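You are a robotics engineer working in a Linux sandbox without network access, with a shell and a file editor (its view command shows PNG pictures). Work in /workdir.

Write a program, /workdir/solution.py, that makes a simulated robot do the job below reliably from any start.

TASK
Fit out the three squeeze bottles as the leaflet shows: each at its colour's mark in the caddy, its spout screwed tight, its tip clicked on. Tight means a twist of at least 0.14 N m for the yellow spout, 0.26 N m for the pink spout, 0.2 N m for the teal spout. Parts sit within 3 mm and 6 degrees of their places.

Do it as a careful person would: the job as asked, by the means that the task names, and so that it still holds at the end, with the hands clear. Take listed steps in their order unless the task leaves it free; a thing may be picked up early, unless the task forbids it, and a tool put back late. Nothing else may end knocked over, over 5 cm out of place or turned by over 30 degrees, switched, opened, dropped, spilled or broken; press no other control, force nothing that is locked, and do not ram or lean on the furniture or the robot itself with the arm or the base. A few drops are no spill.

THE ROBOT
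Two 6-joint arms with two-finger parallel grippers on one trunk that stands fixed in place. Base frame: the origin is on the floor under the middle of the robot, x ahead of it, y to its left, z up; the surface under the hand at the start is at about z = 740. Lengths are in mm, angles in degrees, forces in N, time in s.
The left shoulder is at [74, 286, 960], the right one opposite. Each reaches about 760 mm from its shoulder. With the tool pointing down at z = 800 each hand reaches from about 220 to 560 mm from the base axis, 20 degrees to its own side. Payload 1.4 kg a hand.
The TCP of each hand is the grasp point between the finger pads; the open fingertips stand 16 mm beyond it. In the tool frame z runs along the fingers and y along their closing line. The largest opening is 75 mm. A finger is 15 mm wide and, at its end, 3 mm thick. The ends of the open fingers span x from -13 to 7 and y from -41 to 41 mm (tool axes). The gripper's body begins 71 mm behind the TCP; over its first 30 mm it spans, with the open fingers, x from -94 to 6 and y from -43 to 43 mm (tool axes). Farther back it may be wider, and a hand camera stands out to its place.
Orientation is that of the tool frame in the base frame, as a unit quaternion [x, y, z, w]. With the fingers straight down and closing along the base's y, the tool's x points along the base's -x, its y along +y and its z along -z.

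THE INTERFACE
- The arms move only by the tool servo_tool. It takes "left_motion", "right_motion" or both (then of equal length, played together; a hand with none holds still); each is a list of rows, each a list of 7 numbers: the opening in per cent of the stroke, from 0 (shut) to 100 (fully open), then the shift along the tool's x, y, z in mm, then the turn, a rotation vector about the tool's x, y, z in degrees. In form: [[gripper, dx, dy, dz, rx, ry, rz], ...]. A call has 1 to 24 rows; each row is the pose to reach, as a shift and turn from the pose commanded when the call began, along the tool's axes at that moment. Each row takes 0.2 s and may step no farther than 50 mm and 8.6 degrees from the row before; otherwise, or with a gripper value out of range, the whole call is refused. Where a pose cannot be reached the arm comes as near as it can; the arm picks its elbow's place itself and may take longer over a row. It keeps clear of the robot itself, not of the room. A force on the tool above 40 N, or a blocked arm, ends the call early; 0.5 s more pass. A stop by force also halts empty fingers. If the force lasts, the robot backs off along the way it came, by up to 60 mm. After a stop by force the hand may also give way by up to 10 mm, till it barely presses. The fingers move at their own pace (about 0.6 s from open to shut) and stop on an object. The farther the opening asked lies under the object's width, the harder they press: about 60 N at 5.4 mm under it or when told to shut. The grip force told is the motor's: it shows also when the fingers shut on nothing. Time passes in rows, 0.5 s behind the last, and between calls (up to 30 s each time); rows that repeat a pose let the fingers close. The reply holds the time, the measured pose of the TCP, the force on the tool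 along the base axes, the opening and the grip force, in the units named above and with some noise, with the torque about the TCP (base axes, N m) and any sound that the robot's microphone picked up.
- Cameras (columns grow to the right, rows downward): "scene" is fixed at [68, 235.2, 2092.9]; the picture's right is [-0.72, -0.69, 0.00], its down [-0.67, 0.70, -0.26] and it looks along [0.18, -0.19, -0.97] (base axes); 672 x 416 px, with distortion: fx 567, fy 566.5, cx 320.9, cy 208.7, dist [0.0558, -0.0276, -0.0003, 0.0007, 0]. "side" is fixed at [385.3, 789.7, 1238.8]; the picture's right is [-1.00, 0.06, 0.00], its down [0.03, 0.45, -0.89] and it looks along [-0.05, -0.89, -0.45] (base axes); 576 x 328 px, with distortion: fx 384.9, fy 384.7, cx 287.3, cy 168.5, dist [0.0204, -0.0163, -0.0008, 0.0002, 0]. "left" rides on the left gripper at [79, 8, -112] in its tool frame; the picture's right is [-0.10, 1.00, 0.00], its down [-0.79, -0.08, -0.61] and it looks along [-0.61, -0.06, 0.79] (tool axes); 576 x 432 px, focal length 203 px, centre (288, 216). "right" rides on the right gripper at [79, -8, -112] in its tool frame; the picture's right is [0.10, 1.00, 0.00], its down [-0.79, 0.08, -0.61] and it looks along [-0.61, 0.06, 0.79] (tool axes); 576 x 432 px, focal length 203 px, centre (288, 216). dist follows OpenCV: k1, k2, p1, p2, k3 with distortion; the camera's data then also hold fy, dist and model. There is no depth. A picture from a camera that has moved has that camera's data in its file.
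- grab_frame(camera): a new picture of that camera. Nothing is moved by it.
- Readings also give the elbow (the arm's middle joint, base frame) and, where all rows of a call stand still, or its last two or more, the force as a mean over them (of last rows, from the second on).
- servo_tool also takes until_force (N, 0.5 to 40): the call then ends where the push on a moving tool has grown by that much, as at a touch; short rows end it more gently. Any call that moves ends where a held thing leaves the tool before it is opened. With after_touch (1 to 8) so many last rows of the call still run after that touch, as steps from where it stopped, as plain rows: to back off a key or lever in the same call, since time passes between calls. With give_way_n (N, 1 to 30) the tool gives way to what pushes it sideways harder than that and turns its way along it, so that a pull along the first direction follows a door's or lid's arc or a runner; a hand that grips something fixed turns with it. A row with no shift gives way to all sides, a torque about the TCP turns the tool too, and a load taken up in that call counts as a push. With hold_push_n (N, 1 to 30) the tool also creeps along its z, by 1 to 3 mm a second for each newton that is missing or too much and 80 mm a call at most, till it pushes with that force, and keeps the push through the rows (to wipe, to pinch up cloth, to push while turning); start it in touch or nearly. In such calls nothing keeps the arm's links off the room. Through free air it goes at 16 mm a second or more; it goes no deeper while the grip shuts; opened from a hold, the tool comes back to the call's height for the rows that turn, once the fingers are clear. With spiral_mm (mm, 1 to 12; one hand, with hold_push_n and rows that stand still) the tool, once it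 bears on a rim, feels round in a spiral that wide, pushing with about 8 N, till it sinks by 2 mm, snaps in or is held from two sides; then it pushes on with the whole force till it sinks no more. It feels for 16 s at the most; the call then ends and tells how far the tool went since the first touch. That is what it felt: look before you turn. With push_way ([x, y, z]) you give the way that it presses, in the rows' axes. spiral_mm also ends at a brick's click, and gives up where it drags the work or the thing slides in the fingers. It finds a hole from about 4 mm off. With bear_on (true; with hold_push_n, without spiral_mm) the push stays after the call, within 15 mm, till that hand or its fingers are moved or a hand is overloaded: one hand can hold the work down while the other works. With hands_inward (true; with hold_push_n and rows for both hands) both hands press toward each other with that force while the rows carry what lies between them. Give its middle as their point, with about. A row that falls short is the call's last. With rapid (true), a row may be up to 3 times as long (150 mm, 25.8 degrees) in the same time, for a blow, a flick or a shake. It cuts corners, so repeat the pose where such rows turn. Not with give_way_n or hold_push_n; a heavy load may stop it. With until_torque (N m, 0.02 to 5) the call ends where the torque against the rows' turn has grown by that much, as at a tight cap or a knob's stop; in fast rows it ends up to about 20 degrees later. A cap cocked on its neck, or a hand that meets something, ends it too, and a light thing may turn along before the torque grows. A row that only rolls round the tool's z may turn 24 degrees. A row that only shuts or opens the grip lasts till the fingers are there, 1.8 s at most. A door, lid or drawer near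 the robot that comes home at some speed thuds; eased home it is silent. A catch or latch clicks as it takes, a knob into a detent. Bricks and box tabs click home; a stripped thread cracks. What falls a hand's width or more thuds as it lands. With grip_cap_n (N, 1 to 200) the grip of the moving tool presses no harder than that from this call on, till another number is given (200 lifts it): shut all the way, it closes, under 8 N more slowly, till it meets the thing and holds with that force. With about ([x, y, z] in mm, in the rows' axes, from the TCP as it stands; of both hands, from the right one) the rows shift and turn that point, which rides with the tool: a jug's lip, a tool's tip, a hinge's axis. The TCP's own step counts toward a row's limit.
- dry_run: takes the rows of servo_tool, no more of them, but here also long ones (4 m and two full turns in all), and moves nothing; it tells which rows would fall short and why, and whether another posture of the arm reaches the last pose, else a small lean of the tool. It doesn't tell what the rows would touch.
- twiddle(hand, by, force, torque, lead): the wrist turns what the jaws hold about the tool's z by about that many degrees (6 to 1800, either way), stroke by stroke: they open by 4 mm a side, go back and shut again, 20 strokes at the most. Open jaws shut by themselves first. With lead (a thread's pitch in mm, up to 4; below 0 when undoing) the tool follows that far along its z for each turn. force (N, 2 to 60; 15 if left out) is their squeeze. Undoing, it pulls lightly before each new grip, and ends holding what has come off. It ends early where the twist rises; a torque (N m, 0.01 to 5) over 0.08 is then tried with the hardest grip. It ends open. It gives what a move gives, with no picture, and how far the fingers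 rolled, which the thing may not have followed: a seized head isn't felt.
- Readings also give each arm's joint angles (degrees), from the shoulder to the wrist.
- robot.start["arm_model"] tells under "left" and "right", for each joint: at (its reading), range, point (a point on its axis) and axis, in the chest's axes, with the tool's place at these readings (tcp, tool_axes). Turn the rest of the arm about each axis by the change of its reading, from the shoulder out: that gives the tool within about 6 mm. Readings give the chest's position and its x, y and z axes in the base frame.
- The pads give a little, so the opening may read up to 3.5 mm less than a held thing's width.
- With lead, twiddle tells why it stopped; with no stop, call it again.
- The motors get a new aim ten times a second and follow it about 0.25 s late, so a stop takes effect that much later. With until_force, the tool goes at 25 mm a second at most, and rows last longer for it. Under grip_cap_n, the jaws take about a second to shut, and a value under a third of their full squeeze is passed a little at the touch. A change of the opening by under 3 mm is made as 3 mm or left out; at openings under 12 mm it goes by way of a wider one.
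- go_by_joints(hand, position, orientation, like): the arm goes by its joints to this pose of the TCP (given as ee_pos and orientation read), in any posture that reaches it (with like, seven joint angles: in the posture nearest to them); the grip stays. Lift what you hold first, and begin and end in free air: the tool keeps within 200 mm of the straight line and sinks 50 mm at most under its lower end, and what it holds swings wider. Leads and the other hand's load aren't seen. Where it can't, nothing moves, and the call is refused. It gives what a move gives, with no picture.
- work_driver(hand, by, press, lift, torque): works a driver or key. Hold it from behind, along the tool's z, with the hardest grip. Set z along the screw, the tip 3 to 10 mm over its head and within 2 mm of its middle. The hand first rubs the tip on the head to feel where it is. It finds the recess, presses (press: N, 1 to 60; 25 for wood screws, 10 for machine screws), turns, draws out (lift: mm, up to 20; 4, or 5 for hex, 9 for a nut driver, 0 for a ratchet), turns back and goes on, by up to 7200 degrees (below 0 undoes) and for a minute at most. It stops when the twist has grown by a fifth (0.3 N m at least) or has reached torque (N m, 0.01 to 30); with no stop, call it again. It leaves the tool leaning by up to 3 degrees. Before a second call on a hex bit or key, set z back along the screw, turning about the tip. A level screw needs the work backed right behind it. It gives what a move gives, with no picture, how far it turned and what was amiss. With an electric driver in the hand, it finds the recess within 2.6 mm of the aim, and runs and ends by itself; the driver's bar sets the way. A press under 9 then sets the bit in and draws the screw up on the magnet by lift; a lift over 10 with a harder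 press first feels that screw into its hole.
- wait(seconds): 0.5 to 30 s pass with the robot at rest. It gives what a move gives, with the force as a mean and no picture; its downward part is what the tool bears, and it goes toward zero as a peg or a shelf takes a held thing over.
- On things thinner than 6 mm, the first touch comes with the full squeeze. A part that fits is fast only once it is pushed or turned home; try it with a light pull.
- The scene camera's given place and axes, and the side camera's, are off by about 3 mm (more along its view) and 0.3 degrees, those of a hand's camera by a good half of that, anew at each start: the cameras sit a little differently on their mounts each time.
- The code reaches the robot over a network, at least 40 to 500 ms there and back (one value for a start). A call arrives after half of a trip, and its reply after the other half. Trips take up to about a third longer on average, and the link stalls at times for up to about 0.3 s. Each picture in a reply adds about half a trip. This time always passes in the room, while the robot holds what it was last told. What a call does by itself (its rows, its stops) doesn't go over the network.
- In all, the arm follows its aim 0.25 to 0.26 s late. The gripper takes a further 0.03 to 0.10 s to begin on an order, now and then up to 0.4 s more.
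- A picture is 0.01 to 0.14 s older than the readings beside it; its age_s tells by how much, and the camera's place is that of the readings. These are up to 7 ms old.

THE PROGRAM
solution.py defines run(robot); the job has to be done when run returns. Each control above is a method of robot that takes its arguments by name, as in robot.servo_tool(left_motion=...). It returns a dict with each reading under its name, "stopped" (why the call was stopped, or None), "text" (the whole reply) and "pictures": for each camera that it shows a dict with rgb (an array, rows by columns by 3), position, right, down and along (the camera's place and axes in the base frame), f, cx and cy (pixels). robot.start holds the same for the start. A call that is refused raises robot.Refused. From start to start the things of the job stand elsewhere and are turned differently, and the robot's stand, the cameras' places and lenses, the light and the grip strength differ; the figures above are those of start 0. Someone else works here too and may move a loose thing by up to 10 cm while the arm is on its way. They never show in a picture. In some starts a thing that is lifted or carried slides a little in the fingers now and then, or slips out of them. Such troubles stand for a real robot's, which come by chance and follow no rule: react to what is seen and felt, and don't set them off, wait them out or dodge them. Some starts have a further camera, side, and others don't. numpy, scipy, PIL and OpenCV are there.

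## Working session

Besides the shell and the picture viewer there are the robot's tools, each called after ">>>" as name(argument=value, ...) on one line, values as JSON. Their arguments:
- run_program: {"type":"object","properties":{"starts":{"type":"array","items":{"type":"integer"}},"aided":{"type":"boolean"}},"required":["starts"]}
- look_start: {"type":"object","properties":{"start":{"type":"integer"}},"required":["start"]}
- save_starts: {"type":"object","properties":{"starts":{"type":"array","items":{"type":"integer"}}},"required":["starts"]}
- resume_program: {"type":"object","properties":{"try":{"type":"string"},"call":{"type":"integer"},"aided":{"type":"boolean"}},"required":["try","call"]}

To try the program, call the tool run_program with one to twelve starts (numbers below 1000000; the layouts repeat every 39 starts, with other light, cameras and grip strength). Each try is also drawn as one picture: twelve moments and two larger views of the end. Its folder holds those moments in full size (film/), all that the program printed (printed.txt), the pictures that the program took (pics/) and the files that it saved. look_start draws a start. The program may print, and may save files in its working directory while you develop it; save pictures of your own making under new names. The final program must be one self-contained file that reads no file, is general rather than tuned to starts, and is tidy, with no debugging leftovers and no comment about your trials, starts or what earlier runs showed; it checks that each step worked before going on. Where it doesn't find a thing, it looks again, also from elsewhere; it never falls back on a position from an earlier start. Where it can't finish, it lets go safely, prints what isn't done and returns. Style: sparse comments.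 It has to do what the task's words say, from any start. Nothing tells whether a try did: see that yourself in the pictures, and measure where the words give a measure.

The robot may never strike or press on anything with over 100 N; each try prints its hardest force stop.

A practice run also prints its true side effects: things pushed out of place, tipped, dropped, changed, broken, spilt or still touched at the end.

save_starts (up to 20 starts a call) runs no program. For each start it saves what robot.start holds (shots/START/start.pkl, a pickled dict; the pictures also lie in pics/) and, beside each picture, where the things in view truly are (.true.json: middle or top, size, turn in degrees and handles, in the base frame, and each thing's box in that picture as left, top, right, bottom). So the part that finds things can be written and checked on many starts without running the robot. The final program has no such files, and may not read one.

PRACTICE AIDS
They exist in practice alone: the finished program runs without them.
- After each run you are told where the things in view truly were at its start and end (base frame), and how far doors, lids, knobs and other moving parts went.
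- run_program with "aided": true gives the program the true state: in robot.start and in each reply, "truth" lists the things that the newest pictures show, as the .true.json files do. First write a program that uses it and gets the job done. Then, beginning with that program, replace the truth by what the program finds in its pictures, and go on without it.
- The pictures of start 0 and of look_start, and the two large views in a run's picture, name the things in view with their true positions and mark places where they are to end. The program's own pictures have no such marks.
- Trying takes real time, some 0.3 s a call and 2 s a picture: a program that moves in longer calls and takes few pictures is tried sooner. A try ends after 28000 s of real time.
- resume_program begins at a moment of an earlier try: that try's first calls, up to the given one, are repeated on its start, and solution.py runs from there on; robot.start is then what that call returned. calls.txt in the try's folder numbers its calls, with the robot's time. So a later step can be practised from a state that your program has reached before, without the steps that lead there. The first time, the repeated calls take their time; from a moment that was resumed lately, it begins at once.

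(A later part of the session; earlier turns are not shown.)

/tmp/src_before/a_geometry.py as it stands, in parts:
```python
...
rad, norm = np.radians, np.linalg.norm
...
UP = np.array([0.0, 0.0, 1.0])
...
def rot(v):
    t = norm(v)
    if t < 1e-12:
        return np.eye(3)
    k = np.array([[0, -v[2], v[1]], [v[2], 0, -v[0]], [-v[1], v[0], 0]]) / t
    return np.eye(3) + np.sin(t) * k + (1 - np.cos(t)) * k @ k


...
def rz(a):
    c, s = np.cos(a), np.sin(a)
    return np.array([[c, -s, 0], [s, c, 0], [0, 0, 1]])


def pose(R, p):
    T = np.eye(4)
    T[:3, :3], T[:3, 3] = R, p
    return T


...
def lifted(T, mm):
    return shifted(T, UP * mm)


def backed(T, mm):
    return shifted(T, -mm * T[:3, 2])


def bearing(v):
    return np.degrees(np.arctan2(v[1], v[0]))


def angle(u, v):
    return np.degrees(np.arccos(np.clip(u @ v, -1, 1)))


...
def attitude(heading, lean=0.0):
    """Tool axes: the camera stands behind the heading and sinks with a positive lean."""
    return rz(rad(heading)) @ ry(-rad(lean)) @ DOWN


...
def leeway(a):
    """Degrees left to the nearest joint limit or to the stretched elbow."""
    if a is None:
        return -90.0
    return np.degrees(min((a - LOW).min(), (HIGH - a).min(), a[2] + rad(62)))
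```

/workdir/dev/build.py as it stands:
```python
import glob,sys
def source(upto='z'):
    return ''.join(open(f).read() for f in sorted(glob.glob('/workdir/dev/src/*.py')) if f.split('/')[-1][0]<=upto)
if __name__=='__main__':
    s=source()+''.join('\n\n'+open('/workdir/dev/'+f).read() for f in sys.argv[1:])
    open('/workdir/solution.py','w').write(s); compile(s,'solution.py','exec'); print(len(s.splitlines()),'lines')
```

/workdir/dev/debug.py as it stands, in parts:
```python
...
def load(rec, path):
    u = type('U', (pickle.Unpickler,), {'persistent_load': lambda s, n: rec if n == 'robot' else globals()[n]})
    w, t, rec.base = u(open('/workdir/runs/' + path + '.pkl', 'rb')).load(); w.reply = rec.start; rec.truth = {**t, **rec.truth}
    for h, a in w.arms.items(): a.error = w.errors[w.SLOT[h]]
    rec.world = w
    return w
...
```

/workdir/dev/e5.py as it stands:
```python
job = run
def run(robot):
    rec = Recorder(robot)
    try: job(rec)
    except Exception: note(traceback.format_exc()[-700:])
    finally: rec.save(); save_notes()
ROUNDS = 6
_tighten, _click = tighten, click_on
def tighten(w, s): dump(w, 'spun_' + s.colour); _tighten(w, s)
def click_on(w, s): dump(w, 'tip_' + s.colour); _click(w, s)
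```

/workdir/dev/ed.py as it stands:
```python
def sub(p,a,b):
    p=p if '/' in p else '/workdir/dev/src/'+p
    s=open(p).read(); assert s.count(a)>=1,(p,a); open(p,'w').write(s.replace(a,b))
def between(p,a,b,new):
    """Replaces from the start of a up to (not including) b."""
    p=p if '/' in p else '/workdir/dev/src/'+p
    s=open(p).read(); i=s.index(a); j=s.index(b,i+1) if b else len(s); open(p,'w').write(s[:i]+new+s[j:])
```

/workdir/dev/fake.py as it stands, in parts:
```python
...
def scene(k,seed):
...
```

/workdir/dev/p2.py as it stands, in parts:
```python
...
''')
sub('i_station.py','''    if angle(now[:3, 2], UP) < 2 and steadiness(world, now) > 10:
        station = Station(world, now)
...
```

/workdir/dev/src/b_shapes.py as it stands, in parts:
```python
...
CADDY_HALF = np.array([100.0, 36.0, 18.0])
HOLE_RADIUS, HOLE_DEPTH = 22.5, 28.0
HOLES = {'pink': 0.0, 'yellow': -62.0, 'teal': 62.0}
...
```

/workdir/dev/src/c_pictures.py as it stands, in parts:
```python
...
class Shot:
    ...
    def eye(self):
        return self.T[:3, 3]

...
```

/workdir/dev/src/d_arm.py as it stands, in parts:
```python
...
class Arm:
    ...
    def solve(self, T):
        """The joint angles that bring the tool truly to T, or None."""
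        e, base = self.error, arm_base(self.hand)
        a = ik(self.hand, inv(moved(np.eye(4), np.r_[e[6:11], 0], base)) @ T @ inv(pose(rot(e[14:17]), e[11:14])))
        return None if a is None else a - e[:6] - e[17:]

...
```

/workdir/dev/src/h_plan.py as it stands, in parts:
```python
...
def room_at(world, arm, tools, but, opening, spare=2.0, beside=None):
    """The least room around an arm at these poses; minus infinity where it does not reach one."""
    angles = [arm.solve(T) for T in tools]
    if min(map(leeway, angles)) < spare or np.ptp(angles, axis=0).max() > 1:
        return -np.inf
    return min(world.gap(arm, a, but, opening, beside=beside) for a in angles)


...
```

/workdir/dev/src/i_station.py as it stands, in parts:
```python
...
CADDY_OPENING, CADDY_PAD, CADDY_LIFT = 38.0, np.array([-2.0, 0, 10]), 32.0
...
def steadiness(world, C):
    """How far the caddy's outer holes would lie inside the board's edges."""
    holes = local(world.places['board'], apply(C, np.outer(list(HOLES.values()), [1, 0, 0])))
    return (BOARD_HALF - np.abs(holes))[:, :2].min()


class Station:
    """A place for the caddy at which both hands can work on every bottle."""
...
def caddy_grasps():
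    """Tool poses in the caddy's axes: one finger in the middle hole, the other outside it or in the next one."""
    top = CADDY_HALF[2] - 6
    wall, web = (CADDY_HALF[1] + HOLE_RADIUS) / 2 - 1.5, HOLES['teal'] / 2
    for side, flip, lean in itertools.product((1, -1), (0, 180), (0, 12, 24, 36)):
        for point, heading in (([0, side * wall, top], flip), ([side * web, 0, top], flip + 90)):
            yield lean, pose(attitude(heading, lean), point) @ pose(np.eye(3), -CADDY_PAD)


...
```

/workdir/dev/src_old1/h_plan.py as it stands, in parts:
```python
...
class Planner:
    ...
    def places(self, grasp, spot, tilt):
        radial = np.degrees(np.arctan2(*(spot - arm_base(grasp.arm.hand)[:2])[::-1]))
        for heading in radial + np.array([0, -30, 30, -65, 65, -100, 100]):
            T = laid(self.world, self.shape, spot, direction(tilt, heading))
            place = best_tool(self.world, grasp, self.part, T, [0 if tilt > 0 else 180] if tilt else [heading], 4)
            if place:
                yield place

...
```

```bash
cd /workdir/dev; python - <<'E'
import pickle,numpy as np
L=pickle.load(open('/workdir/runs/027_start2/log.pkl','rb'))
for i in range(532,552):
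    n,k,r=L[i]
    if n=='grab_frame': continue
    t={t['name']:t for t in r.get('truth',[])}.get('yellow spout')
    print(i,[(a[0],len(v),round(v[0][0])) if isinstance(v,list) else v for a,v in k.items()],r['right_ee_pos'],r['right_gripper_width'],r['right_wrist_force'],r['left_gripper_width'],t and t['centre'],r['stopped'])
E
grep -h "^PAIR" ../runs/027_*/notes.txt | awk '{print $3,$4,$8,$10}' | sort | uniq -c | sort -k2,2 -k3,3n | awk '{printf "%s/%s/l%s/s%s ", $2,$3,$4,$5}'
```

```text
532 [('l', 3, 68)] [254.3, -469.0, 1042.8] 55.6 [0.5, -0.1, 0.6] 50.4 [506.0, 107.0, 870.0] None
533 [('l', 3, 68)] [254.3, -469.0, 1042.8] 55.6 [0.6, 0.6, 0.7] 50.4 [506.0, 107.0, 870.0] None
534 [('l', 3, 68)] [254.3, -469.0, 1042.8] 55.6 [0.4, -0.8, -0.2] 50.4 [506.0, 107.0, 870.0] None
535 [('l', 2, 0), 35] [254.2, -468.9, 1042.9] 55.6 [0.0, -0.6, 0.0] 41.6 [506.0, 107.0, 871.0] None
536 [('r', 24, 55)] [501.4, 56.4, 902.3] 40.6 [-4.3, -3.5, -1.4] 41.6 [506.0, 107.0, 871.0] None
537 [('r', 4, 55)] [497.4, 76.1, 900.4] 40.6 [-5.2, -3.4, -1.2] 41.6 [506.0, 107.0, 871.0] None
539 [('r', 8, 55)] [508.7, 94.3, 876.3] 40.6 [-4.8, -4.0, -1.5] 41.6 [506.0, 106.0, 871.0] None
541 [('r', 4, 55)] [508.0, 94.0, 879.9] 40.6 [-3.8, -3.3, -1.8] 41.6 [506.0, 106.0, 871.0] None
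542 [('r', 4, 55)] [509.0, 93.8, 884.6] 40.6 [-1.6, -1.6, 0.6] 41.6 [506.0, 106.0, 871.0] None
543 [('r', 8, 55)] [511.0, 98.4, 881.2] 40.6 [-3.2, -5.1, 2.7] 41.6 [506.0, 106.0, 870.0] None
544 [('r', 4, 55)] [511.0, 98.8, 880.3] 40.6 [2.9, -0.4, 7.4] 41.6 [506.0, 107.0, 870.0] None
545 [('r', 4, 55)] [511.5, 99.2, 879.8] 40.6 [2.1, -1.3, 7.8] 41.6 [506.0, 108.0, 870.0] None
546 [('r', 4, 55)] [511.4, 98.7, 879.9] 40.9 [1.5, -2.0, 8.8] 41.6 [506.0, 108.0, 870.0] None
547 [('r', 4, 55)] [511.3, 99.1, 879.7] 40.6 [2.6, -2.0, 8.5] 41.6 [507.0, 108.0, 870.0] None
548 [('r', 2, 0), 60] [508.4, 103.1, 880.8] 12.9 [1.2, -1.8, 8.4] 41.6 [508.0, 109.0, 870.0] None
549 [('r', 2, 33)] [506.3, 104.7, 880.3] 24.8 [-3.6, -3.2, 6.7] 41.6 [509.0, 109.0, 870.0] None
550 [('r', 10, 33)] [500.6, 72.9, 910.8] 24.8 [5.3, 2.8, 1.1] 41.6 [508.0, 109.0, 871.0] None
551 [('l', 2, 71)] [500.6, 72.8, 910.8] 24.8 [3.8, 3.4, 0.2] 53.5 [507.0, 107.0, 870.0] None
0.00/3.45/l0/s60.00 0.00/3.47/l0/s60.00 0.00/3.50/l0/s50.00 0.00/3.51/l8/s70.00 0.00/3.56/l0/s60.00 0.00/3.60/l0/s50.00 0.00/3.65/l0/s50.00 0.00/3.70/l0/s40.00 0.00/3.77/l0/s40.00 0.00/3.85/l8/s60.00 0.00/3.87/l8/s80.00 0.00/3.96/l0/s60.00 0.00/4.10/l0/s40.00 0.00/4.18/l0/s50.00 0.00/4.19/l0/s40.00 0.00/4.24/l8/s70.00 0.00/4.32/l16/s40.00 0.00/4.37/l8/s60.00 0.00/4.38/l8/s60.00 0.00/4.67/l8/s50.00 0.00/4.80/l8/s50.00 0.00/5.10/l16/s40.00 0.00/5.25/l26/s50.00 0.00/6.00/l16/s30.00 0.00/6.88/l36/s30.00 2.50/6.09/l36/s50.00 2.50/6.37/l36/s40.00 
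```

```bash
cd /workdir/dev; nproc; cat > t53.py <<'E'
from fake import *
from multiprocessing import Pool
def one(k):
    w,rng=scene(k,1);C=w.places['caddy'];s=Station(w,C)
    return k,C[:2,3].round().astype(int).tolist(),round(bearing(C[:3,0])),round(angle(C[:3,2],UP)),round(steadiness(w,C)),round(s.cost,1)
with Pool(4) as p:
    for r in p.map(one,range(39)):
        if r[-1]<99 or r[3]>2: print(*r,end=' | ')
E
python t53.py; echo; python fake.py 1 34; cat out/f1_34.txt | cut -c1-100 | head -30; ls ../shots/34/pics
```

```text
2
10 [435, 40] -3 0 -32 5.2 | 25 [432, 5] -5 0 -30 4.8 | 26 [491, -27] -4 0 5 6.0 | 31 [473, 151] 108 7 -27 inf | 34 [621, -92] -94 12 -10 inf | 36 [498, -4] -176 0 5 5.8 | 37 [523, 44] 99 9 -19 inf | 
34 FAIL no place for the caddy lets both hands work cpu 7 rows 0 pics 0 None  []
station [490. -25.] -30.00 7.43 inf False
station [490. -55.] -22.00 7.50 inf False
station [490. -70.] -30.00 7.68 inf False
station [490. -10.] -22.00 7.99 5.72 None
station [490. -85.] -22.00 8.04 inf False
station [490. -40.] -15.00 8.05 4.63 None
station [490.   5.] -30.00 8.24 6.52 None
station [ 490. -100.] -30.00 8.26 inf False
station [490. -70.] -15.00 8.32 inf False
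station [ 490. -115.] -22.00 8.42 inf False
station [490.  70.] 22.00 8.46 inf False
station [ 490. -100.] -15.00 8.47 inf False
station [490.  20.] -22.00 8.70 6.33 None
station [490.  55.] 30.00 8.78 inf False
station [490.  85.] 30.00 8.80 inf False
station [490.  40.] 22.00 8.93 inf False
station [460. -55.] -70.00 8.95 inf False
station [460. -85.] -70.00 8.99 inf False
station [ 490. -130.] -30.00 9.07 inf False
station [470. -25.] -70.00 9.07 inf False
000_left.json
000_left.png
000_left.true.json
000_right.json
000_right.png
000_right.true.json
000_scene.json
000_scene.png
000_scene.true.json
000_side.json
000_side.png
000_side.true.json
```

```bash
cd /workdir/dev; python - <<'E'
import json,glob,cv2,numpy as np
th={t['name']:t for f in glob.glob('/workdir/shots/34/pics/*.true.json') for t in json.load(open(f))['things']}
for n,t in th.items(): print(n,t['centre'],t['yaw'],t['tilt'])
a=cv2.imread('/workdir/shots/34/pics/000_scene.png');b=cv2.imread('/workdir/shots/34/pics/000_side.png')
a=cv2.resize(a[20:260,180:500],None,fx=2,fy=2,interpolation=cv2.INTER_CUBIC);b=cv2.resize(b[60:300,100:400],None,fx=2,fy=2,interpolation=cv2.INTER_CUBIC)
cv2.imwrite('/workdir/v1.png',np.hstack([a,b]))
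E
```

```text
bottle caddy [621.0, -92.0, 766.0] -94.0 12
yellow squeeze bottle [522.0, 52.0, 801.0] 153.0 0
pink squeeze bottle [563.0, 132.0, 801.0] 143.0 0
teal squeeze bottle [463.0, 173.0, 801.0] -63.0 0
yellow spout [523.0, -360.0, 765.0] -62.0 90
yellow tip [430.0, -121.0, 755.0] 58.0 90
pink spout [409.0, -262.0, 765.0] 13.0 90
pink tip [496.0, -15.0, 755.0] -67.0 88
teal spout [521.0, -285.0, 765.0] 16.0 90
teal tip [425.0, -66.0, 755.0] -80.0 90
bottle board [513.0, -96.0, 744.0] -92.0 0
```

View /workdir/v1.png

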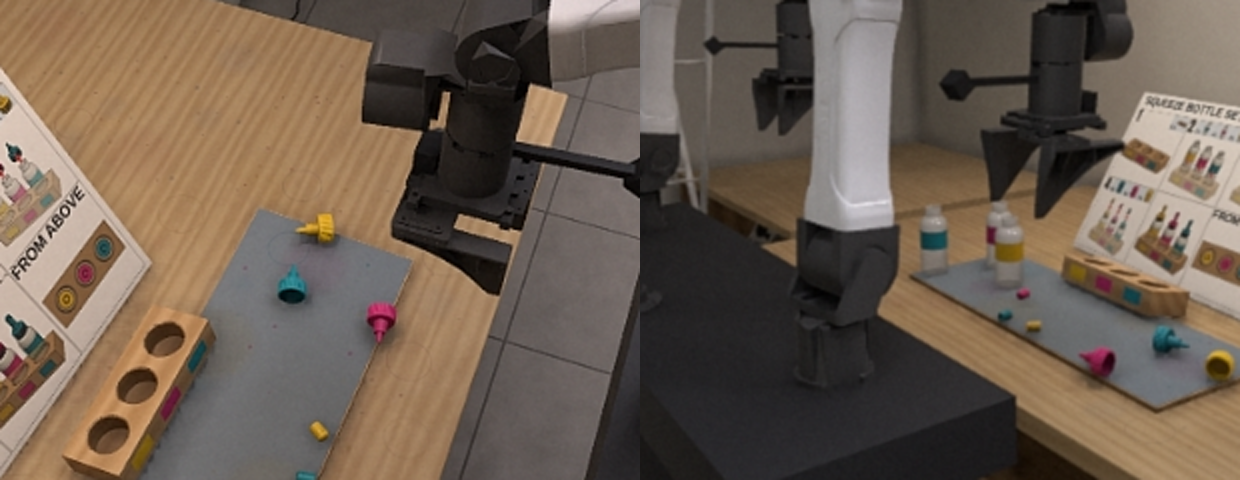

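```bash
cd /workdir/dev; cat > t54.py <<'E'
from fake import *
top = CADDY_HALF[2] - 6
wall, web = (CADDY_HALF[1] + HOLE_RADIUS) / 2 - 1.5, HOLES['teal'] / 2
for seed in (1,2,3):
    w,rng=scene(34,seed);C=w.places['caddy'];out=[]
    if seed==1: print(C.round(2))
    for sgn in (1,-1):
      C=pose(rot(np.array([0,rad(12*sgn),0]))@rz(rad(-94)),C[:3,3]);w.places['caddy']=C
      for arm,side, flip, lean in itertools.product(w.arms.values(),(1, -1), (0, 180), (0, 12, 24, 36,48)):
        for nm,point, heading in (('wall',[0, side * wall, top], flip), ('web',[side * web, 0, top], flip + 90)):
            T=C@pose(attitude(heading, lean), point) @ pose(np.eye(3), -CADDY_PAD)
            r=room_at(w, arm, (T, backed(T, 35), lifted(T, CADDY_LIFT + 8)), ('caddy',), CADDY_OPENING, 1.0)
            if r>-20: out.append(f'{sgn} {arm.hand[0]} {nm}{side} f{flip} l{lean} r{r:.0f} lw{min(leeway(arm.solve(X)) for X in (T,lifted(T,40))):.0f}')
    print(seed,' | '.join(out))
E
python t54.py
```

```text
[[ -0.07   0.98   0.21 621.  ]
 [ -1.    -0.07   0.   -92.  ]
 [  0.01  -0.21   0.98 766.  ]
 [  0.     0.     0.     1.  ]]
1 1 r web1 f0 l48 r23 lw29 | 1 r web-1 f0 l48 r22 lw6 | -1 l web-1 f0 l36 r22 lw3 | -1 l web-1 f0 l48 r2 lw34 | -1 r web1 f0 l24 r21 lw34 | -1 r web1 f0 l36 r20 lw54 | -1 r web1 f0 l48 r1 lw60 | -1 r wall-1 f0 l0 r16 lw7 | -1 r web-1 f0 l24 r22 lw13 | -1 r web-1 f0 l36 r22 lw41 | -1 r web-1 f0 l48 r2 lw57 | -1 r wall-1 f180 l24 r13 lw21 | -1 r wall-1 f180 l36 r12 lw32 | -1 r wall-1 f180 l48 r11 lw39
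2 1 r web1 f0 l48 r23 lw30 | 1 r web-1 f0 l48 r22 lw5 | -1 l web-1 f0 l48 r2 lw29 | -1 r web1 f0 l24 r21 lw34 | -1 r web1 f0 l36 r20 lw55 | -1 r web1 f0 l48 r1 lw60 | -1 r wall-1 f0 l0 r16 lw5 | -1 r web-1 f0 l24 r22 lw13 | -1 r web-1 f0 l36 r22 lw41 | -1 r web-1 f0 l48 r2 lw57 | -1 r wall-1 f180 l24 r13 lw22 | -1 r wall-1 f180 l36 r12 lw33 | -1 r wall-1 f180 l48 r11 lw40
3 1 r web1 f0 l48 r23 lw36 | 1 r web-1 f0 l48 r22 lw16 | -1 l web1 f0 l48 r1 lw5 | -1 l web-1 f0 l36 r22 lw7 | -1 l web-1 f0 l48 r2 lw35 | -1 r web1 f0 l24 r21 lw40 | -1 r web1 f0 l36 r20 lw59 | -1 r web1 f0 l48 r1 lw61 | -1 r wall1 f180 l48 r26 lw6 | -1 r wall-1 f0 l0 r16 lw7 | -1 r web-1 f0 l24 r22 lw22 | -1 r web-1 f0 l36 r22 lw47 | -1 r web-1 f0 l48 r2 lw59 | -1 r wall-1 f180 l12 r14 lw11 | -1 r wall-1 f180 l24 r13 lw28 | -1 r wall-1 f180 l36 r12 lw38 | -1 r wall-1 f180 l48 r11 lw44
```

```bash
cd /workdir/dev; python - <<'E'
from ed import *
sub('i_station.py','(0, 12, 24, 36)):','(0, 12, 24, 36, 46)):')
E
for s in 1 2 3; do python fake.py $s 34; grep "^station" out/f${s}_34.txt | grep -v inf | cut -c1-100 | head -30; done
```

```text
34 ok cpu 30 rows 5280 pics 158 (array([490, -39, 767]), -15, np.float64(4.6)) ps pt yt tt pbL20 ybL20 tbL40 psR-8 ysR-64 tsR-72 ptR-56 ytR-56 ttR-56 []
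station [490. -10.] -22.00 7.99 5.72 3.61
station [490. -40.] -15.00 8.05 4.63 3.69
station [490.   5.] -30.00 8.24 6.52 3.53
34 ok cpu 34 rows 5470 pics 159 (array([490,  19, 767]), -22, np.float64(6.4)) yb pt pbL20 ybL0 tbL30 psR-64 ys ysL8 tsR-64 ptR-56 yt ytL-56 ttR-64 []
station [490.  20.] -22.00 8.67 6.36 3.61
34 ok cpu 32 rows 5404 pics 162 (array([489,  24, 767]), 22, np.float64(4.8)) yb pt yt tt pbL20 ybL0 tbL20 psR-64 ysR-64 ts tsL24 ptR-56 ytL-56 ttL-56 []
station [490.   5.] -30.00 8.24 6.50 3.46
station [490.  20.] -22.00 8.70 6.31 3.54
station [490.  25.] 22.00 9.02 4.82 4.46
```

```bash
cd /workdir/dev; sed -i 's/^ROUNDS = 6/ROUNDS = 9/' e5.py; python build.py debug.py e5.py; cp -r src src_old5
```

```text
2754 lines
```

>>> run_program(starts=[11,15,24,34,0,1,4,5,6,8,9,10], aided=true)

```text
start 11: the program ran to its end; ended at 2268 s after 1231 calls; force stops 0; side effects: none; picture: runs/028_start11/film.png
truly, at the start (base frame, mm): bottle caddy middle [400.0, -40.0, 767.0], turned -90.0 degrees; yellow squeeze bottle middle [370.0, 104.0, 801.0], turned -89.0 degrees; pink squeeze bottle middle [397.0, 175.0, 801.0], turned 79.0 degrees; teal squeeze bottle middle [305.0, 195.0, 801.0], turned 127.0 degrees; yellow spout middle [354.0, -351.0, 752.0], turned -123.0 degrees; yellow tip middle [274.0, -105.0, 755.0], turned -73.0 degrees; pink spout middle [316.0, -265.0, 765.0], turned -16.0 degrees; pink tip middle [306.0, 86.0, 755.0], turned 36.0 degrees; teal spout middle [468.0, -216.0, 756.0], turned 119.0 degrees; teal tip middle [309.0, -4.0, 755.0], turned -40.0 degrees; bottle board middle [365.0, -40.0, 744.0], turned -90.0 degrees; bottle leaflet middle [681.0, 15.0, 873.0], turned -101.0 degrees
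truly, at the end (base frame, mm): bottle caddy middle [366.0, -41.0, 767.0], turned -23.0 degrees; yellow squeeze bottle middle [309.0, -18.0, 809.0], turned -126.0 degrees; pink squeeze bottle middle [365.0, -42.0, 809.0], turned 1.0 degrees; teal squeeze bottle middle [423.0, -65.0, 809.0], turned -34.0 degrees; yellow spout middle [309.0, -18.0, 870.0], turned 169.0 degrees; yellow tip middle [309.0, -18.0, 889.0], turned 117.0 degrees; pink spout middle [365.0, -42.0, 870.0], turned 10.0 degrees; pink tip middle [365.0, -42.0, 889.0], turned -102.0 degrees; teal spout middle [423.0, -65.0, 870.0], turned 103.0 degrees; teal tip middle [423.0, -65.0, 889.0], turned -61.0 degrees
[ WARN:0@197.811] global loadsave.cpp:1063 imwrite_ Unsupported depth image for selected encoder is fallbacked to CV_8U.
Trouble: the right arm was stopped
Trouble: the teal bottle does not go on
Trouble: the teal bottle is not where it was
Trouble: the grip missed the pink spout
All three bottles are fitted out.

start 15: the program ran to its end; ended at 1668 s after 834 calls; force stops 0; side effects: none; picture: runs/028_start15/film.png
truly, at the start (base frame, mm): bottle caddy middle [422.0, 51.0, 767.0], turned -89.0 degrees; yellow squeeze bottle middle [455.0, 209.0, 801.0], turned -138.0 degrees; pink squeeze bottle middle [442.0, 334.0, 801.0], turned 103.0 degrees; teal squeeze bottle middle [267.0, 259.0, 801.0], turned 24.0 degrees; yellow spout middle [350.0, -256.0, 752.0], turned 134.0 degrees; yellow tip middle [256.0, -17.0, 750.0], turned -156.0 degrees; pink spout middle [304.0, -70.0, 765.0], turned 63.0 degrees; pink tip middle [342.0, 161.0, 755.0], turned -59.0 degrees; teal spout middle [425.0, -153.0, 765.0], turned 11.0 degrees; teal tip middle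 [274.0, 36.0, 755.0], turned -3.0 degrees; bottle board middle [365.0, 60.0, 744.0], turned -90.0 degrees
truly, at the end (base frame, mm): bottle caddy middle [388.0, 70.0, 767.0], turned -162.0 degrees; yellow squeeze bottle middle [447.0, 89.0, 809.0], turned 175.0 degrees; pink squeeze bottle middle [389.0, 71.0, 809.0], turned 32.0 degrees; teal squeeze bottle middle [330.0, 51.0, 809.0], turned -119.0 degrees; yellow spout middle [447.0, 89.0, 870.0], turned -164.0 degrees; yellow tip middle [447.0, 89.0, 889.0], turned 140.0 degrees; pink spout middle [389.0, 71.0, 870.0], turned 91.0 degrees; pink tip middle [389.0, 71.0, 889.0], turned 32.0 degrees; teal spout middle [330.0, 51.0, 870.0], turned 76.0 degrees; teal tip middle [330.0, 51.0, 889.0], turned 91.0 degrees
[ WARN:0@105.119] global loadsave.cpp:1063 imwrite_ Unsupported depth image for selected encoder is fallbacked to CV_8U.
All three bottles are fitted out.

start 24: the program ran to its end; ended at 1352 s after 701 calls; force stops 0; side effects: none; picture: runs/028_start24/film.png
truly, at the start (base frame, mm): bottle caddy middle [476.0, 18.0, 767.0], turned 71.0 degrees; yellow squeeze bottle middle [460.0, 225.0, 801.0], turned -90.0 degrees; pink squeeze bottle middle [460.0, 305.0, 801.0], turned -90.0 degrees; teal squeeze bottle middle [393.0, 337.0, 801.0], turned 139.0 degrees; yellow spout middle [558.0, -151.0, 752.0], turned 142.0 degrees; yellow tip middle [355.0, -10.0, 758.0], turned -90.0 degrees; pink spout middle [352.0, -135.0, 765.0], turned -175.0 degrees; pink tip middle [347.0, 177.0, 755.0], turned -2.0 degrees; teal spout middle [507.0, -141.0, 765.0], turned -124.0 degrees; teal tip middle [340.0, 30.0, 755.0], turned 164.0 degrees; bottle board middle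 [415.0, 60.0, 744.0], turned -90.0 degrees; bottle leaflet middle [722.0, 146.0, 873.0], turned -77.0 degrees
truly, at the end (base frame, mm): bottle caddy middle [411.0, 71.0, 767.0], turned 22.0 degrees; yellow squeeze bottle middle [354.0, 47.0, 809.0], turned -169.0 degrees; pink squeeze bottle middle [411.0, 72.0, 809.0], turned -154.0 degrees; teal squeeze bottle middle [468.0, 95.0, 809.0], turned 80.0 degrees; yellow spout middle [354.0, 47.0, 870.0], turned -131.0 degrees; yellow tip middle [354.0, 47.0, 889.0], turned -71.0 degrees; pink spout middle [411.0, 72.0, 870.0], turned 67.0 degrees; pink tip middle [411.0, 72.0, 889.0], turned 39.0 degrees; teal spout middle [468.0, 95.0, 870.0], turned 80.0 degrees; teal tip middle [468.0, 95.0, 889.0], turned 92.0 degrees
[ WARN:0@163.247] global loadsave.cpp:1063 imwrite_ Unsupported depth image for selected encoder is fallbacked to CV_8U.
All three bottles are fitted out.

start 34: the program ran to its end; ended at 1676 s after 911 calls; force stops 0; side effects: none; picture: runs/028_start34/film.png
truly, at the start (base frame, mm): bottle caddy middle [621.0, -92.0, 766.0], turned -94.0 degrees; yellow squeeze bottle middle [522.0, 52.0, 801.0], turned 153.0 degrees; pink squeeze bottle middle [563.0, 132.0, 801.0], turned 143.0 degrees; teal squeeze bottle middle [463.0, 173.0, 801.0], turned -63.0 degrees; yellow spout middle [523.0, -360.0, 765.0], turned -62.0 degrees; yellow tip middle [430.0, -121.0, 755.0], turned 58.0 degrees; pink spout middle [409.0, -262.0, 765.0], turned 13.0 degrees; pink tip middle [496.0, -15.0, 755.0], turned -67.0 degrees; teal spout middle [521.0, -285.0, 765.0], turned 16.0 degrees; teal tip middle [425.0, -66.0, 755.0], turned -80.0 degrees; bottle board middle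 [513.0, -96.0, 744.0], turned -92.0 degrees
truly, at the end (base frame, mm): bottle caddy middle [485.0, -33.0, 767.0], turned -29.0 degrees; yellow squeeze bottle middle [430.0, -3.0, 809.0], turned 111.0 degrees; pink squeeze bottle middle [485.0, -33.0, 809.0], turned 88.0 degrees; teal squeeze bottle middle [538.0, -62.0, 809.0], turned -119.0 degrees; yellow spout middle [430.0, -3.0, 870.0], turned 134.0 degrees; yellow tip middle [430.0, -3.0, 889.0], turned -135.0 degrees; pink spout middle [485.0, -33.0, 870.0], turned 66.0 degrees; pink tip middle [485.0, -33.0, 889.0], turned -65.0 degrees; teal spout middle [538.0, -62.0, 870.0], turned 54.0 degrees; teal tip middle [538.0, -62.0, 889.0], turned -78.0 degrees
[ WARN:0@110.017] global loadsave.cpp:1063 imwrite_ Unsupported depth image for selected encoder is fallbacked to CV_8U.
Trouble: the caddy cannot be brought to where both hands can work
All three bottles are fitted out.

start 0: the program ran to its end; ended at 1762 s after 872 calls; force stops 0; side effects: none; picture: runs/028_start0/film.png
truly, at the start (base frame, mm): bottle caddy middle [400.0, -40.0, 767.0], turned -90.0 degrees; yellow squeeze bottle middle [454.0, 122.0, 801.0], turned -151.0 degrees; pink squeeze bottle middle [406.0, 293.0, 761.0], turned 179.0 degrees; teal squeeze bottle middle [318.0, 195.0, 801.0], turned -54.0 degrees; yellow spout middle [427.0, -355.0, 752.0], turned -172.0 degrees; yellow tip middle [343.0, -88.0, 755.0], turned 38.0 degrees; pink spout middle [291.0, -210.0, 765.0], turned -63.0 degrees; pink tip middle [267.0, 32.0, 755.0], turned 21.0 degrees; teal spout middle [431.0, -196.0, 765.0], turned 67.0 degrees; teal tip middle [287.0, -63.0, 755.0], turned 59.0 degrees; bottle board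 middle [365.0, -40.0, 744.0], turned -90.0 degrees; bottle leaflet middle [666.0, -72.0, 873.0], turned -105.0 degrees
truly, at the end (base frame, mm): bottle caddy middle [391.0, -44.0, 767.0], turned -31.0 degrees; yellow squeeze bottle middle [338.0, -11.0, 809.0], turned 166.0 degrees; pink squeeze bottle middle [390.0, -44.0, 809.0], turned 90.0 degrees; teal squeeze bottle middle [443.0, -76.0, 809.0], turned -121.0 degrees; yellow spout middle [338.0, -11.0, 870.0], turned -169.0 degrees; yellow tip middle [338.0, -11.0, 889.0], turned 69.0 degrees; pink spout middle [390.0, -44.0, 870.0], turned -57.0 degrees; pink tip middle [390.0, -44.0, 889.0], turned 119.0 degrees; teal spout middle [443.0, -76.0, 870.0], turned 54.0 degrees; teal tip middle [443.0, -76.0, 889.0], turned -124.0 degrees
[ WARN:0@107.552] global loadsave.cpp:1063 imwrite_ Unsupported depth image for selected encoder is fallbacked to CV_8U.
Trouble: the pink spout is not where it was
Trouble: the teal spout is not where it was
All three bottles are fitted out.

start 1: the program ran to its end; ended at 1457 s after 798 calls; force stops 0; side effects: none; picture: runs/028_start1/film.png
truly, at the start (base frame, mm): bottle caddy middle [511.0, 56.0, 767.0], turned 70.0 degrees; yellow squeeze bottle middle [474.0, 229.0, 801.0], turned -117.0 degrees; pink squeeze bottle middle [572.0, 355.0, 762.0], turned -84.0 degrees; teal squeeze bottle middle [353.0, 293.0, 801.0], turned -141.0 degrees; yellow spout middle [460.0, -190.0, 765.0], turned -14.0 degrees; yellow tip middle [420.0, -18.0, 755.0], turned 12.0 degrees; pink spout middle [336.0, -163.0, 765.0], turned 12.0 degrees; pink tip middle [420.0, 148.0, 755.0], turned -22.0 degrees; teal spout middle [448.0, -119.0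, 765.0], turned 11.0 degrees; teal tip middle [305.0, 98.0, 746.0], turned -175.0 degrees; bottle board middle [415.0, 60.0, 744.0], turned -90.0 degrees; bottle leaflet middle [737.0, 55.0, 873.0], turned -87.0 degrees
truly, at the end (base frame, mm): bottle caddy middle [417.0, 55.0, 767.0], turned 29.0 degrees; yellow squeeze bottle middle [362.0, 25.0, 809.0], turned 155.0 degrees; pink squeeze bottle middle [416.0, 55.0, 809.0], turned 151.0 degrees; teal squeeze bottle middle [471.0, 84.0, 809.0], turned -172.0 degrees; yellow spout middle [362.0, 25.0, 870.0], turned 46.0 degrees; yellow tip middle [362.0, 25.0, 889.0], turned 68.0 degrees; pink spout middle [416.0, 55.0, 870.0], turned 70.0 degrees; pink tip middle [416.0, 55.0, 889.0], turned 53.0 degrees; teal spout middle [471.0, 84.0, 870.0], turned -98.0 degrees; teal tip middle [471.0, 84.0, 889.0], turned 110.0 degrees
[ WARN:0@108.839] global loadsave.cpp:1063 imwrite_ Unsupported depth image for selected encoder is fallbacked to CV_8U.
All three bottles are fitted out.

start 4: the program ran to its end; ended at 1798 s after 870 calls; force stops 0; side effects: none; picture: runs/028_start4/film.png
truly, at the start (base frame, mm): bottle caddy middle [443.0, -59.0, 767.0], turned 99.0 degrees; yellow squeeze bottle middle [413.0, 108.0, 801.0], turned -112.0 degrees; pink squeeze bottle middle [441.0, 170.0, 801.0], turned -180.0 degrees; teal squeeze bottle middle [347.0, 238.0, 761.0], turned -2.0 degrees; yellow spout middle [440.0, -374.0, 765.0], turned 59.0 degrees; yellow tip middle [350.0, -150.0, 755.0], turned 21.0 degrees; pink spout middle [243.0, -321.0, 752.0], turned 5.0 degrees; pink tip middle [254.0, -26.0, 746.0], turned 3.0 degrees; teal spout middle [453.0, -258.0, 765.0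], turned 33.0 degrees; teal tip middle [313.0, -122.0, 755.0], turned -66.0 degrees; bottle board middle [364.0, -100.0, 744.0], turned -91.0 degrees; bottle leaflet middle [663.0, -62.0, 873.0], turned -78.0 degrees
truly, at the end (base frame, mm): bottle caddy middle [369.0, -41.0, 767.0], turned 156.0 degrees; yellow squeeze bottle middle [425.0, -67.0, 809.0], turned -161.0 degrees; pink squeeze bottle middle [368.0, -41.0, 809.0], turned 130.0 degrees; teal squeeze bottle middle [313.0, -15.0, 809.0], turned -149.0 degrees; yellow spout middle [425.0, -67.0, 870.0], turned 89.0 degrees; yellow tip middle [425.0, -67.0, 889.0], turned -104.0 degrees; pink spout middle [368.0, -41.0, 870.0], turned 155.0 degrees; pink tip middle [368.0, -41.0, 889.0], turned -125.0 degrees; teal spout middle [313.0, -15.0, 870.0], turned -17.0 degrees; teal tip middle [313.0, -15.0, 889.0], turned -86.0 degrees
[ WARN:0@222.894] global loadsave.cpp:1063 imwrite_ Unsupported depth image for selected encoder is fallbacked to CV_8U.
All three bottles are fitted out.

start 5: the program ran to its end; ended at 1560 s after 801 calls; force stops 0; side effects: none; picture: runs/028_start5/film.png
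truly, at the start (base frame, mm): bottle caddy middle [451.0, -12.0, 767.0], turned -86.0 degrees; yellow squeeze bottle middle [390.0, 134.0, 801.0], turned 45.0 degrees; pink squeeze bottle middle [433.0, 297.0, 761.0], turned 180.0 degrees; teal squeeze bottle middle [321.0, 304.0, 761.0], turned -178.0 degrees; yellow spout middle [427.0, -284.0, 765.0], turned 114.0 degrees; yellow tip middle [324.0, -110.0, 755.0], turned 101.0 degrees; pink spout middle [319.0, -200.0, 765.0], turned 7.0 degrees; pink tip middle [304.0, 10.0, 746.0], turned 59.0 degrees; teal spout middle [435.0, -198.0, 765.0], turned 35.0 degrees; teal tip middle [372.0, -70.0, 755.0], turned -5.0 degrees; bottle board middle [415.0, -40.0, 744.0], turned -90.0 degrees
truly, at the end (base frame, mm): bottle caddy middle [422.0, 42.0, 767.0], turned -164.0 degrees; yellow squeeze bottle middle [481.0, 60.0, 809.0], turned 8.0 degrees; pink squeeze bottle middle [422.0, 42.0, 809.0], turned 90.0 degrees; teal squeeze bottle middle [362.0, 25.0, 809.0], turned 29.0 degrees; yellow spout middle [481.0, 60.0, 870.0], turned 87.0 degrees; yellow tip middle [481.0, 60.0, 889.0], turned 21.0 degrees; pink spout middle [422.0, 42.0, 870.0], turned 81.0 degrees; pink tip middle [422.0, 42.0, 889.0], turned -74.0 degrees; teal spout middle [362.0, 25.0, 870.0], turned 93.0 degrees; teal tip middle [362.0, 25.0, 889.0], turned -51.0 degrees
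[ WARN:0@99.975] global loadsave.cpp:1063 imwrite_ Unsupported depth image for selected encoder is fallbacked to CV_8U.
Trouble: the teal tip is not where it was
All three bottles are fitted out.

start 6: the program ran to its end; ended at 2254 s after 993 calls; force stops 0; side effects: none; picture: runs/028_start6/film.png
truly, at the start (base frame, mm): bottle caddy middle [457.0, 125.0, 767.0], turned 116.0 degrees; yellow squeeze bottle middle [410.0, 267.0, 801.0], turned -91.0 degrees; pink squeeze bottle middle [385.0, 336.0, 801.0], turned -144.0 degrees; teal squeeze bottle middle [310.0, 287.0, 801.0], turned 87.0 degrees; yellow spout middle [345.0, -228.0, 752.0], turned 43.0 degrees; yellow tip middle [287.0, 49.0, 755.0], turned -168.0 degrees; pink spout middle [282.0, -57.0, 765.0], turned -147.0 degrees; pink tip middle [244.0, 219.0, 746.0], turned 179.0 degrees; teal spout middle [347.0, -13.0, 765.0], turned 149.0 degrees; teal tip middle [318.0, 65.0, 755.0], turned -28.0 degrees; bottle board middle [363.0, 103.0, 744.0], turned -91.0 degrees; bottle leaflet middle [684.0, 57.0, 873.0], turned -80.0 degrees
truly, at the end (base frame, mm): bottle caddy middle [386.0, -74.0, 767.0], turned 160.0 degrees; yellow squeeze bottle middle [444.0, -95.0, 809.0], turned -165.0 degrees; pink squeeze bottle middle [386.0, -74.0, 809.0], turned 100.0 degrees; teal squeeze bottle middle [328.0, -53.0, 809.0], turned 33.0 degrees; yellow spout middle [444.0, -95.0, 870.0], turned 37.0 degrees; yellow tip middle [444.0, -95.0, 889.0], turned -26.0 degrees; pink spout middle [386.0, -74.0, 870.0], turned 173.0 degrees; pink tip middle [386.0, -74.0, 889.0], turned 150.0 degrees; teal spout middle [328.0, -53.0, 870.0], turned -112.0 degrees; teal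 tip middle [328.0, -53.0, 889.0], turned -42.0 degrees
[ WARN:0@244.542] global loadsave.cpp:1063 imwrite_ Unsupported depth image for selected encoder is fallbacked to CV_8U.
Trouble: the left arm was stopped
Trouble: the pink tip is not where it was
All three bottles are fitted out.

start 8: the program ran to its end; ended at 1817 s after 850 calls; force stops 0; side effects: none; picture: runs/028_start8/film.png
truly, at the start (base frame, mm): bottle caddy middle [468.0, -70.0, 767.0], turned -76.0 degrees; yellow squeeze bottle middle [485.0, 142.0, 801.0], turned -114.0 degrees; pink squeeze bottle middle [576.0, 237.0, 778.0], turned 120.0 degrees; teal squeeze bottle middle [409.0, 202.0, 801.0], turned 34.0 degrees; yellow spout middle [501.0, -308.0, 765.0], turned 144.0 degrees; yellow tip middle [355.0, -110.0, 758.0], turned -90.0 degrees; pink spout middle [353.0, -231.0, 765.0], turned 16.0 degrees; pink tip middle [386.0, 18.0, 755.0], turned -167.0 degrees; teal spout middle [468.0, -226.0, 765.0], turned 119.0 degrees; teal tip middle [325.0, -68.0, 755.0], turned -88.0 degrees; bottle board middle [415.0, -40.0, 744.0], turned -90.0 degrees
truly, at the end (base frame, mm): bottle caddy middle [418.0, -39.0, 767.0], turned -32.0 degrees; yellow squeeze bottle middle [365.0, -7.0, 809.0], turned -153.0 degrees; pink squeeze bottle middle [418.0, -40.0, 809.0], turned 9.0 degrees; teal squeeze bottle middle [470.0, -71.0, 809.0], turned -25.0 degrees; yellow spout middle [365.0, -7.0, 870.0], turned 92.0 degrees; yellow tip middle [365.0, -7.0, 889.0], turned -31.0 degrees; pink spout middle [418.0, -40.0, 870.0], turned 84.0 degrees; pink tip middle [418.0, -40.0, 889.0], turned 33.0 degrees; teal spout middle [470.0, -71.0, 870.0], turned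 70.0 degrees; teal tip middle [470.0, -71.0, 889.0], turned -16.0 degrees
[ WARN:0@107.176] global loadsave.cpp:1063 imwrite_ Unsupported depth image for selected encoder is fallbacked to CV_8U.
All three bottles are fitted out.

start 9: the program ran to its end; ended at 1808 s after 851 calls; force stops 0; side effects: none; picture: runs/028_start9/film.png
truly, at the start (base frame, mm): bottle caddy middle [488.0, 43.0, 767.0], turned -89.0 degrees; yellow squeeze bottle middle [540.0, 223.0, 801.0], turned 55.0 degrees; pink squeeze bottle middle [489.0, 320.0, 801.0], turned 81.0 degrees; teal squeeze bottle middle [379.0, 261.0, 801.0], turned 104.0 degrees; yellow spout middle [454.0, -208.0, 765.0], turned 58.0 degrees; yellow tip middle [359.0, -20.0, 755.0], turned 5.0 degrees; pink spout middle [399.0, -159.0, 765.0], turned 1.0 degrees; pink tip middle [385.0, 152.0, 755.0], turned 46.0 degrees; teal spout middle [469.0, -109.0, 765.0], turned -64.0 degrees; teal tip middle [386.0, 19.0, 755.0], turned 58.0 degrees; bottle board middle [453.0, 42.0, 744.0], turned -89.0 degrees; bottle leaflet middle [723.0, 150.0, 873.0], turned -85.0 degrees
truly, at the end (base frame, mm): bottle caddy middle [444.0, 49.0, 767.0], turned -157.0 degrees; yellow squeeze bottle middle [501.0, 74.0, 809.0], turned 14.0 degrees; pink squeeze bottle middle [444.0, 49.0, 809.0], turned 17.0 degrees; teal squeeze bottle middle [387.0, 24.0, 809.0], turned -39.0 degrees; yellow spout middle [501.0, 74.0, 870.0], turned 120.0 degrees; yellow tip middle [501.0, 74.0, 889.0], turned -142.0 degrees; pink spout middle [444.0, 49.0, 870.0], turned 94.0 degrees; pink tip middle [444.0, 49.0, 889.0], turned 44.0 degrees; teal spout middle [387.0, 24.0, 870.0], turned 92.0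 degrees; teal tip middle [387.0, 24.0, 889.0], turned 98.0 degrees
[ WARN:0@105.729] global loadsave.cpp:1063 imwrite_ Unsupported depth image for selected encoder is fallbacked to CV_8U.
Trouble: the yellow spout is not where it was
All three bottles are fitted out.

start 10: the program ran to its end; ended at 1502 s after 772 calls; force stops 0; side effects: none; picture: runs/028_start10/film.png
truly, at the start (base frame, mm): bottle caddy middle [435.0, 40.0, 767.0], turned -3.0 degrees; yellow squeeze bottle middle [404.0, 159.0, 801.0], turned 151.0 degrees; pink squeeze bottle middle [419.0, 264.0, 801.0], turned -41.0 degrees; teal squeeze bottle middle [344.0, 253.0, 801.0], turned -149.0 degrees; yellow spout middle [372.0, -233.0, 765.0], turned 165.0 degrees; yellow tip middle [249.0, -6.0, 746.0], turned 157.0 degrees; pink spout middle [289.0, -150.0, 765.0], turned 12.0 degrees; pink tip middle [299.0, 92.0, 755.0], turned 30.0 degrees; teal spout middle [445.0, -96.0, 765.0], turned -83.0 degrees; teal tip middle [304.0, 61.0, 755.0], turned 8.0 degrees; bottle board middle [365.0, 10.0, 744.0], turned -90.0 degrees; bottle leaflet middle [685.0, -52.0, 873.0], turned -86.0 degrees
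truly, at the end (base frame, mm): bottle caddy middle [386.0, 18.0, 767.0], turned 20.0 degrees; yellow squeeze bottle middle [328.0, -3.0, 809.0], turned 160.0 degrees; pink squeeze bottle middle [385.0, 18.0, 809.0], turned -119.0 degrees; teal squeeze bottle middle [444.0, 40.0, 809.0], turned -149.0 degrees; yellow spout middle [328.0, -3.0, 870.0], turned 97.0 degrees; yellow tip middle [328.0, -3.0, 889.0], turned -29.0 degrees; pink spout middle [385.0, 18.0, 870.0], turned 113.0 degrees; pink tip middle [385.0, 18.0, 889.0], turned -77.0 degrees; teal spout middle [444.0, 40.0, 870.0], turned 67.0 degrees; teal tip middle [444.0, 40.0, 889.0], turned 95.0 degrees
[ WARN:0@110.812] global loadsave.cpp:1063 imwrite_ Unsupported depth image for selected encoder is fallbacked to CV_8U.
All three bottles are fitted out.
```

```bash
cd /workdir/dev; python t50.py 028 70 | cut -c1-220; grep -H "STOPPED\|NO WAY\|few look\|^pulled" ../runs/028_*/notes.txt | sed 's/..\/runs\/028_//; s/.notes.txt//; s/  */ /g' | cut -c1-170
```

```text
_start0 the pink spout is not where it was call 220 set_down < loose pink spout 0.10 0.39 0.17 [6.6 4.4 0. ] 1.40 ERR [11 17  1] tilt 118/118
_start0 the teal spout is not where it was call 360 sight < loose teal spout 0.01 0.03 0.00 [ 2.7 -1. -0.1] 2.49 ERR [-91 -24  -4] tilt 89/118
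start11 the right arm was stopped call 114 pass_through < STOPPED stopped in row 9 (right hand): the held thing left the tool; t 
start11 the teal bottle does not go on call 448 carry_out < put teal bottle slant 0 left 13.90 [ 14.4 -15.2] true [429.0, -70.0, 8 ERR [-4  5 22] tilt 2/27
start11 the teal bottle is not where it was call 459 set_down < loose teal bottle 0.04 0.18 0.31 [-5.4 -2.1 -0. ] 0.00 ERR [  8 -11 -30] tilt 0/90
start11 the grip missed the pink spout call 762 spin_on < fitted pink spout 0.10 0.46 [-0.6 -0.3 0. ] ERR [16  0  1] tilt 0/5
start15 yellow tip <  nearby 0.75 0.92 [-5.6 -0.3 0.7] 
start34 the caddy cannot be brought to where both hands can work call 153 work < caddy moved {'board': ( (126),  (134)), 'caddy': ( (140),  (202))} [ 2 ERR [ 2 -1  1] tilt 0/0
_start5 the teal tip is not where it was call 59 find_open_end < loose teal tip 0.00 0.07 0.00 [-0. -0. -0.] 0.00 ERR [-32  56   0] tilt 89/88
_start6 the left arm was stopped call 632 pass_through < STOPPED stopped in row 20 (left hand): the held thing left the tool; t 
_start6 the pink tip is not where it was call 689 sight < loose pink tip 0.02 0.06 0.00 [1.4 0.1 0. ] 1.73 ERR [-13  67   0] tilt 90/90
_start9 the yellow spout is not where it was call 245 sight < loose yellow spout 0.00 0.03 0.00 [-0.1 0.1 -0.1] 0.42 ERR [54 34 -4] tilt 89/118
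start1:pulled [-2.3 -2.5] true [409.0, 52.0, 809.0] y-174 t0 true [409.0, 54.0, 888.0] y-78 t1
start10:pulled [ 0.5 -2.1] true [444.0, 40.0, 870.0] y67 t0 true [444.0, 41.0, 907.0] y95 t3
start11:STOPPED stopped in row 9 (right hand): the held thing left the tool; the commanded pose is now the measured one []
start11:pulled [-2.4 -4.4] true [299.0, -16.0, 809.0] y-83 t0 true [308.0, -19.0, 898.0] y32 t3
start15:pulled [-3.9 -3.2] true [323.0, 52.0, 809.0] y-74 t0 true [327.0, 57.0, 894.0] y-57 t2
start34:pulled [-1.3 -3.1] true [540.0, -59.0, 809.0] y-86 t0 true [537.0, -57.0, 889.0] y-95 t3
start34:pulled [-2.8] true [539.0, -62.0, 870.0] y54 t0 true [539.0, -63.0, 910.0] y-77 t1
start4:pulled [-3.7 -0.3] true [432.0, -60.0, 809.0] y-124 t0 true [434.0, -58.0, 892.0] y-58 t3
start5:pulled [-3.9 -2.5] true [475.0, 63.0, 809.0] y39 t0 true [475.0, 66.0, 893.0] y-62 t1
start5:pulled [-3.2 -1.1] true [474.0, 64.0, 809.0] y39 t0 true [477.0, 64.0, 891.0] y-62 t2
start6:pulled [-3. -0.5] true [443.0, -90.0, 809.0] y-133 t0 true [446.0, -93.0, 891.0] y-106 t3
start6:pulled [-3.2 -0.5] true [331.0, -50.0, 809.0] y69 t0 true [324.0, -49.0, 890.0] y104 t2
start6:STOPPED stopped in row 20 (left hand): the held thing left the tool; the commanded pose is now the measured one []
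start8:pulled [-4.4 -1.8] true [365.0, -7.0, 870.0] y92 t0 true [368.0, -8.0, 912.0] y-30 t5
start9:pulled [-2. -1.9] true [498.0, 73.0, 809.0] y44 t0 true [499.0, 71.0, 888.0] y-29 t2
start9:pulled [-2.1 -2.9] true [498.0, 73.0, 809.0] y44 t0 true [501.0, 73.0, 889.0] y-29 t1
```

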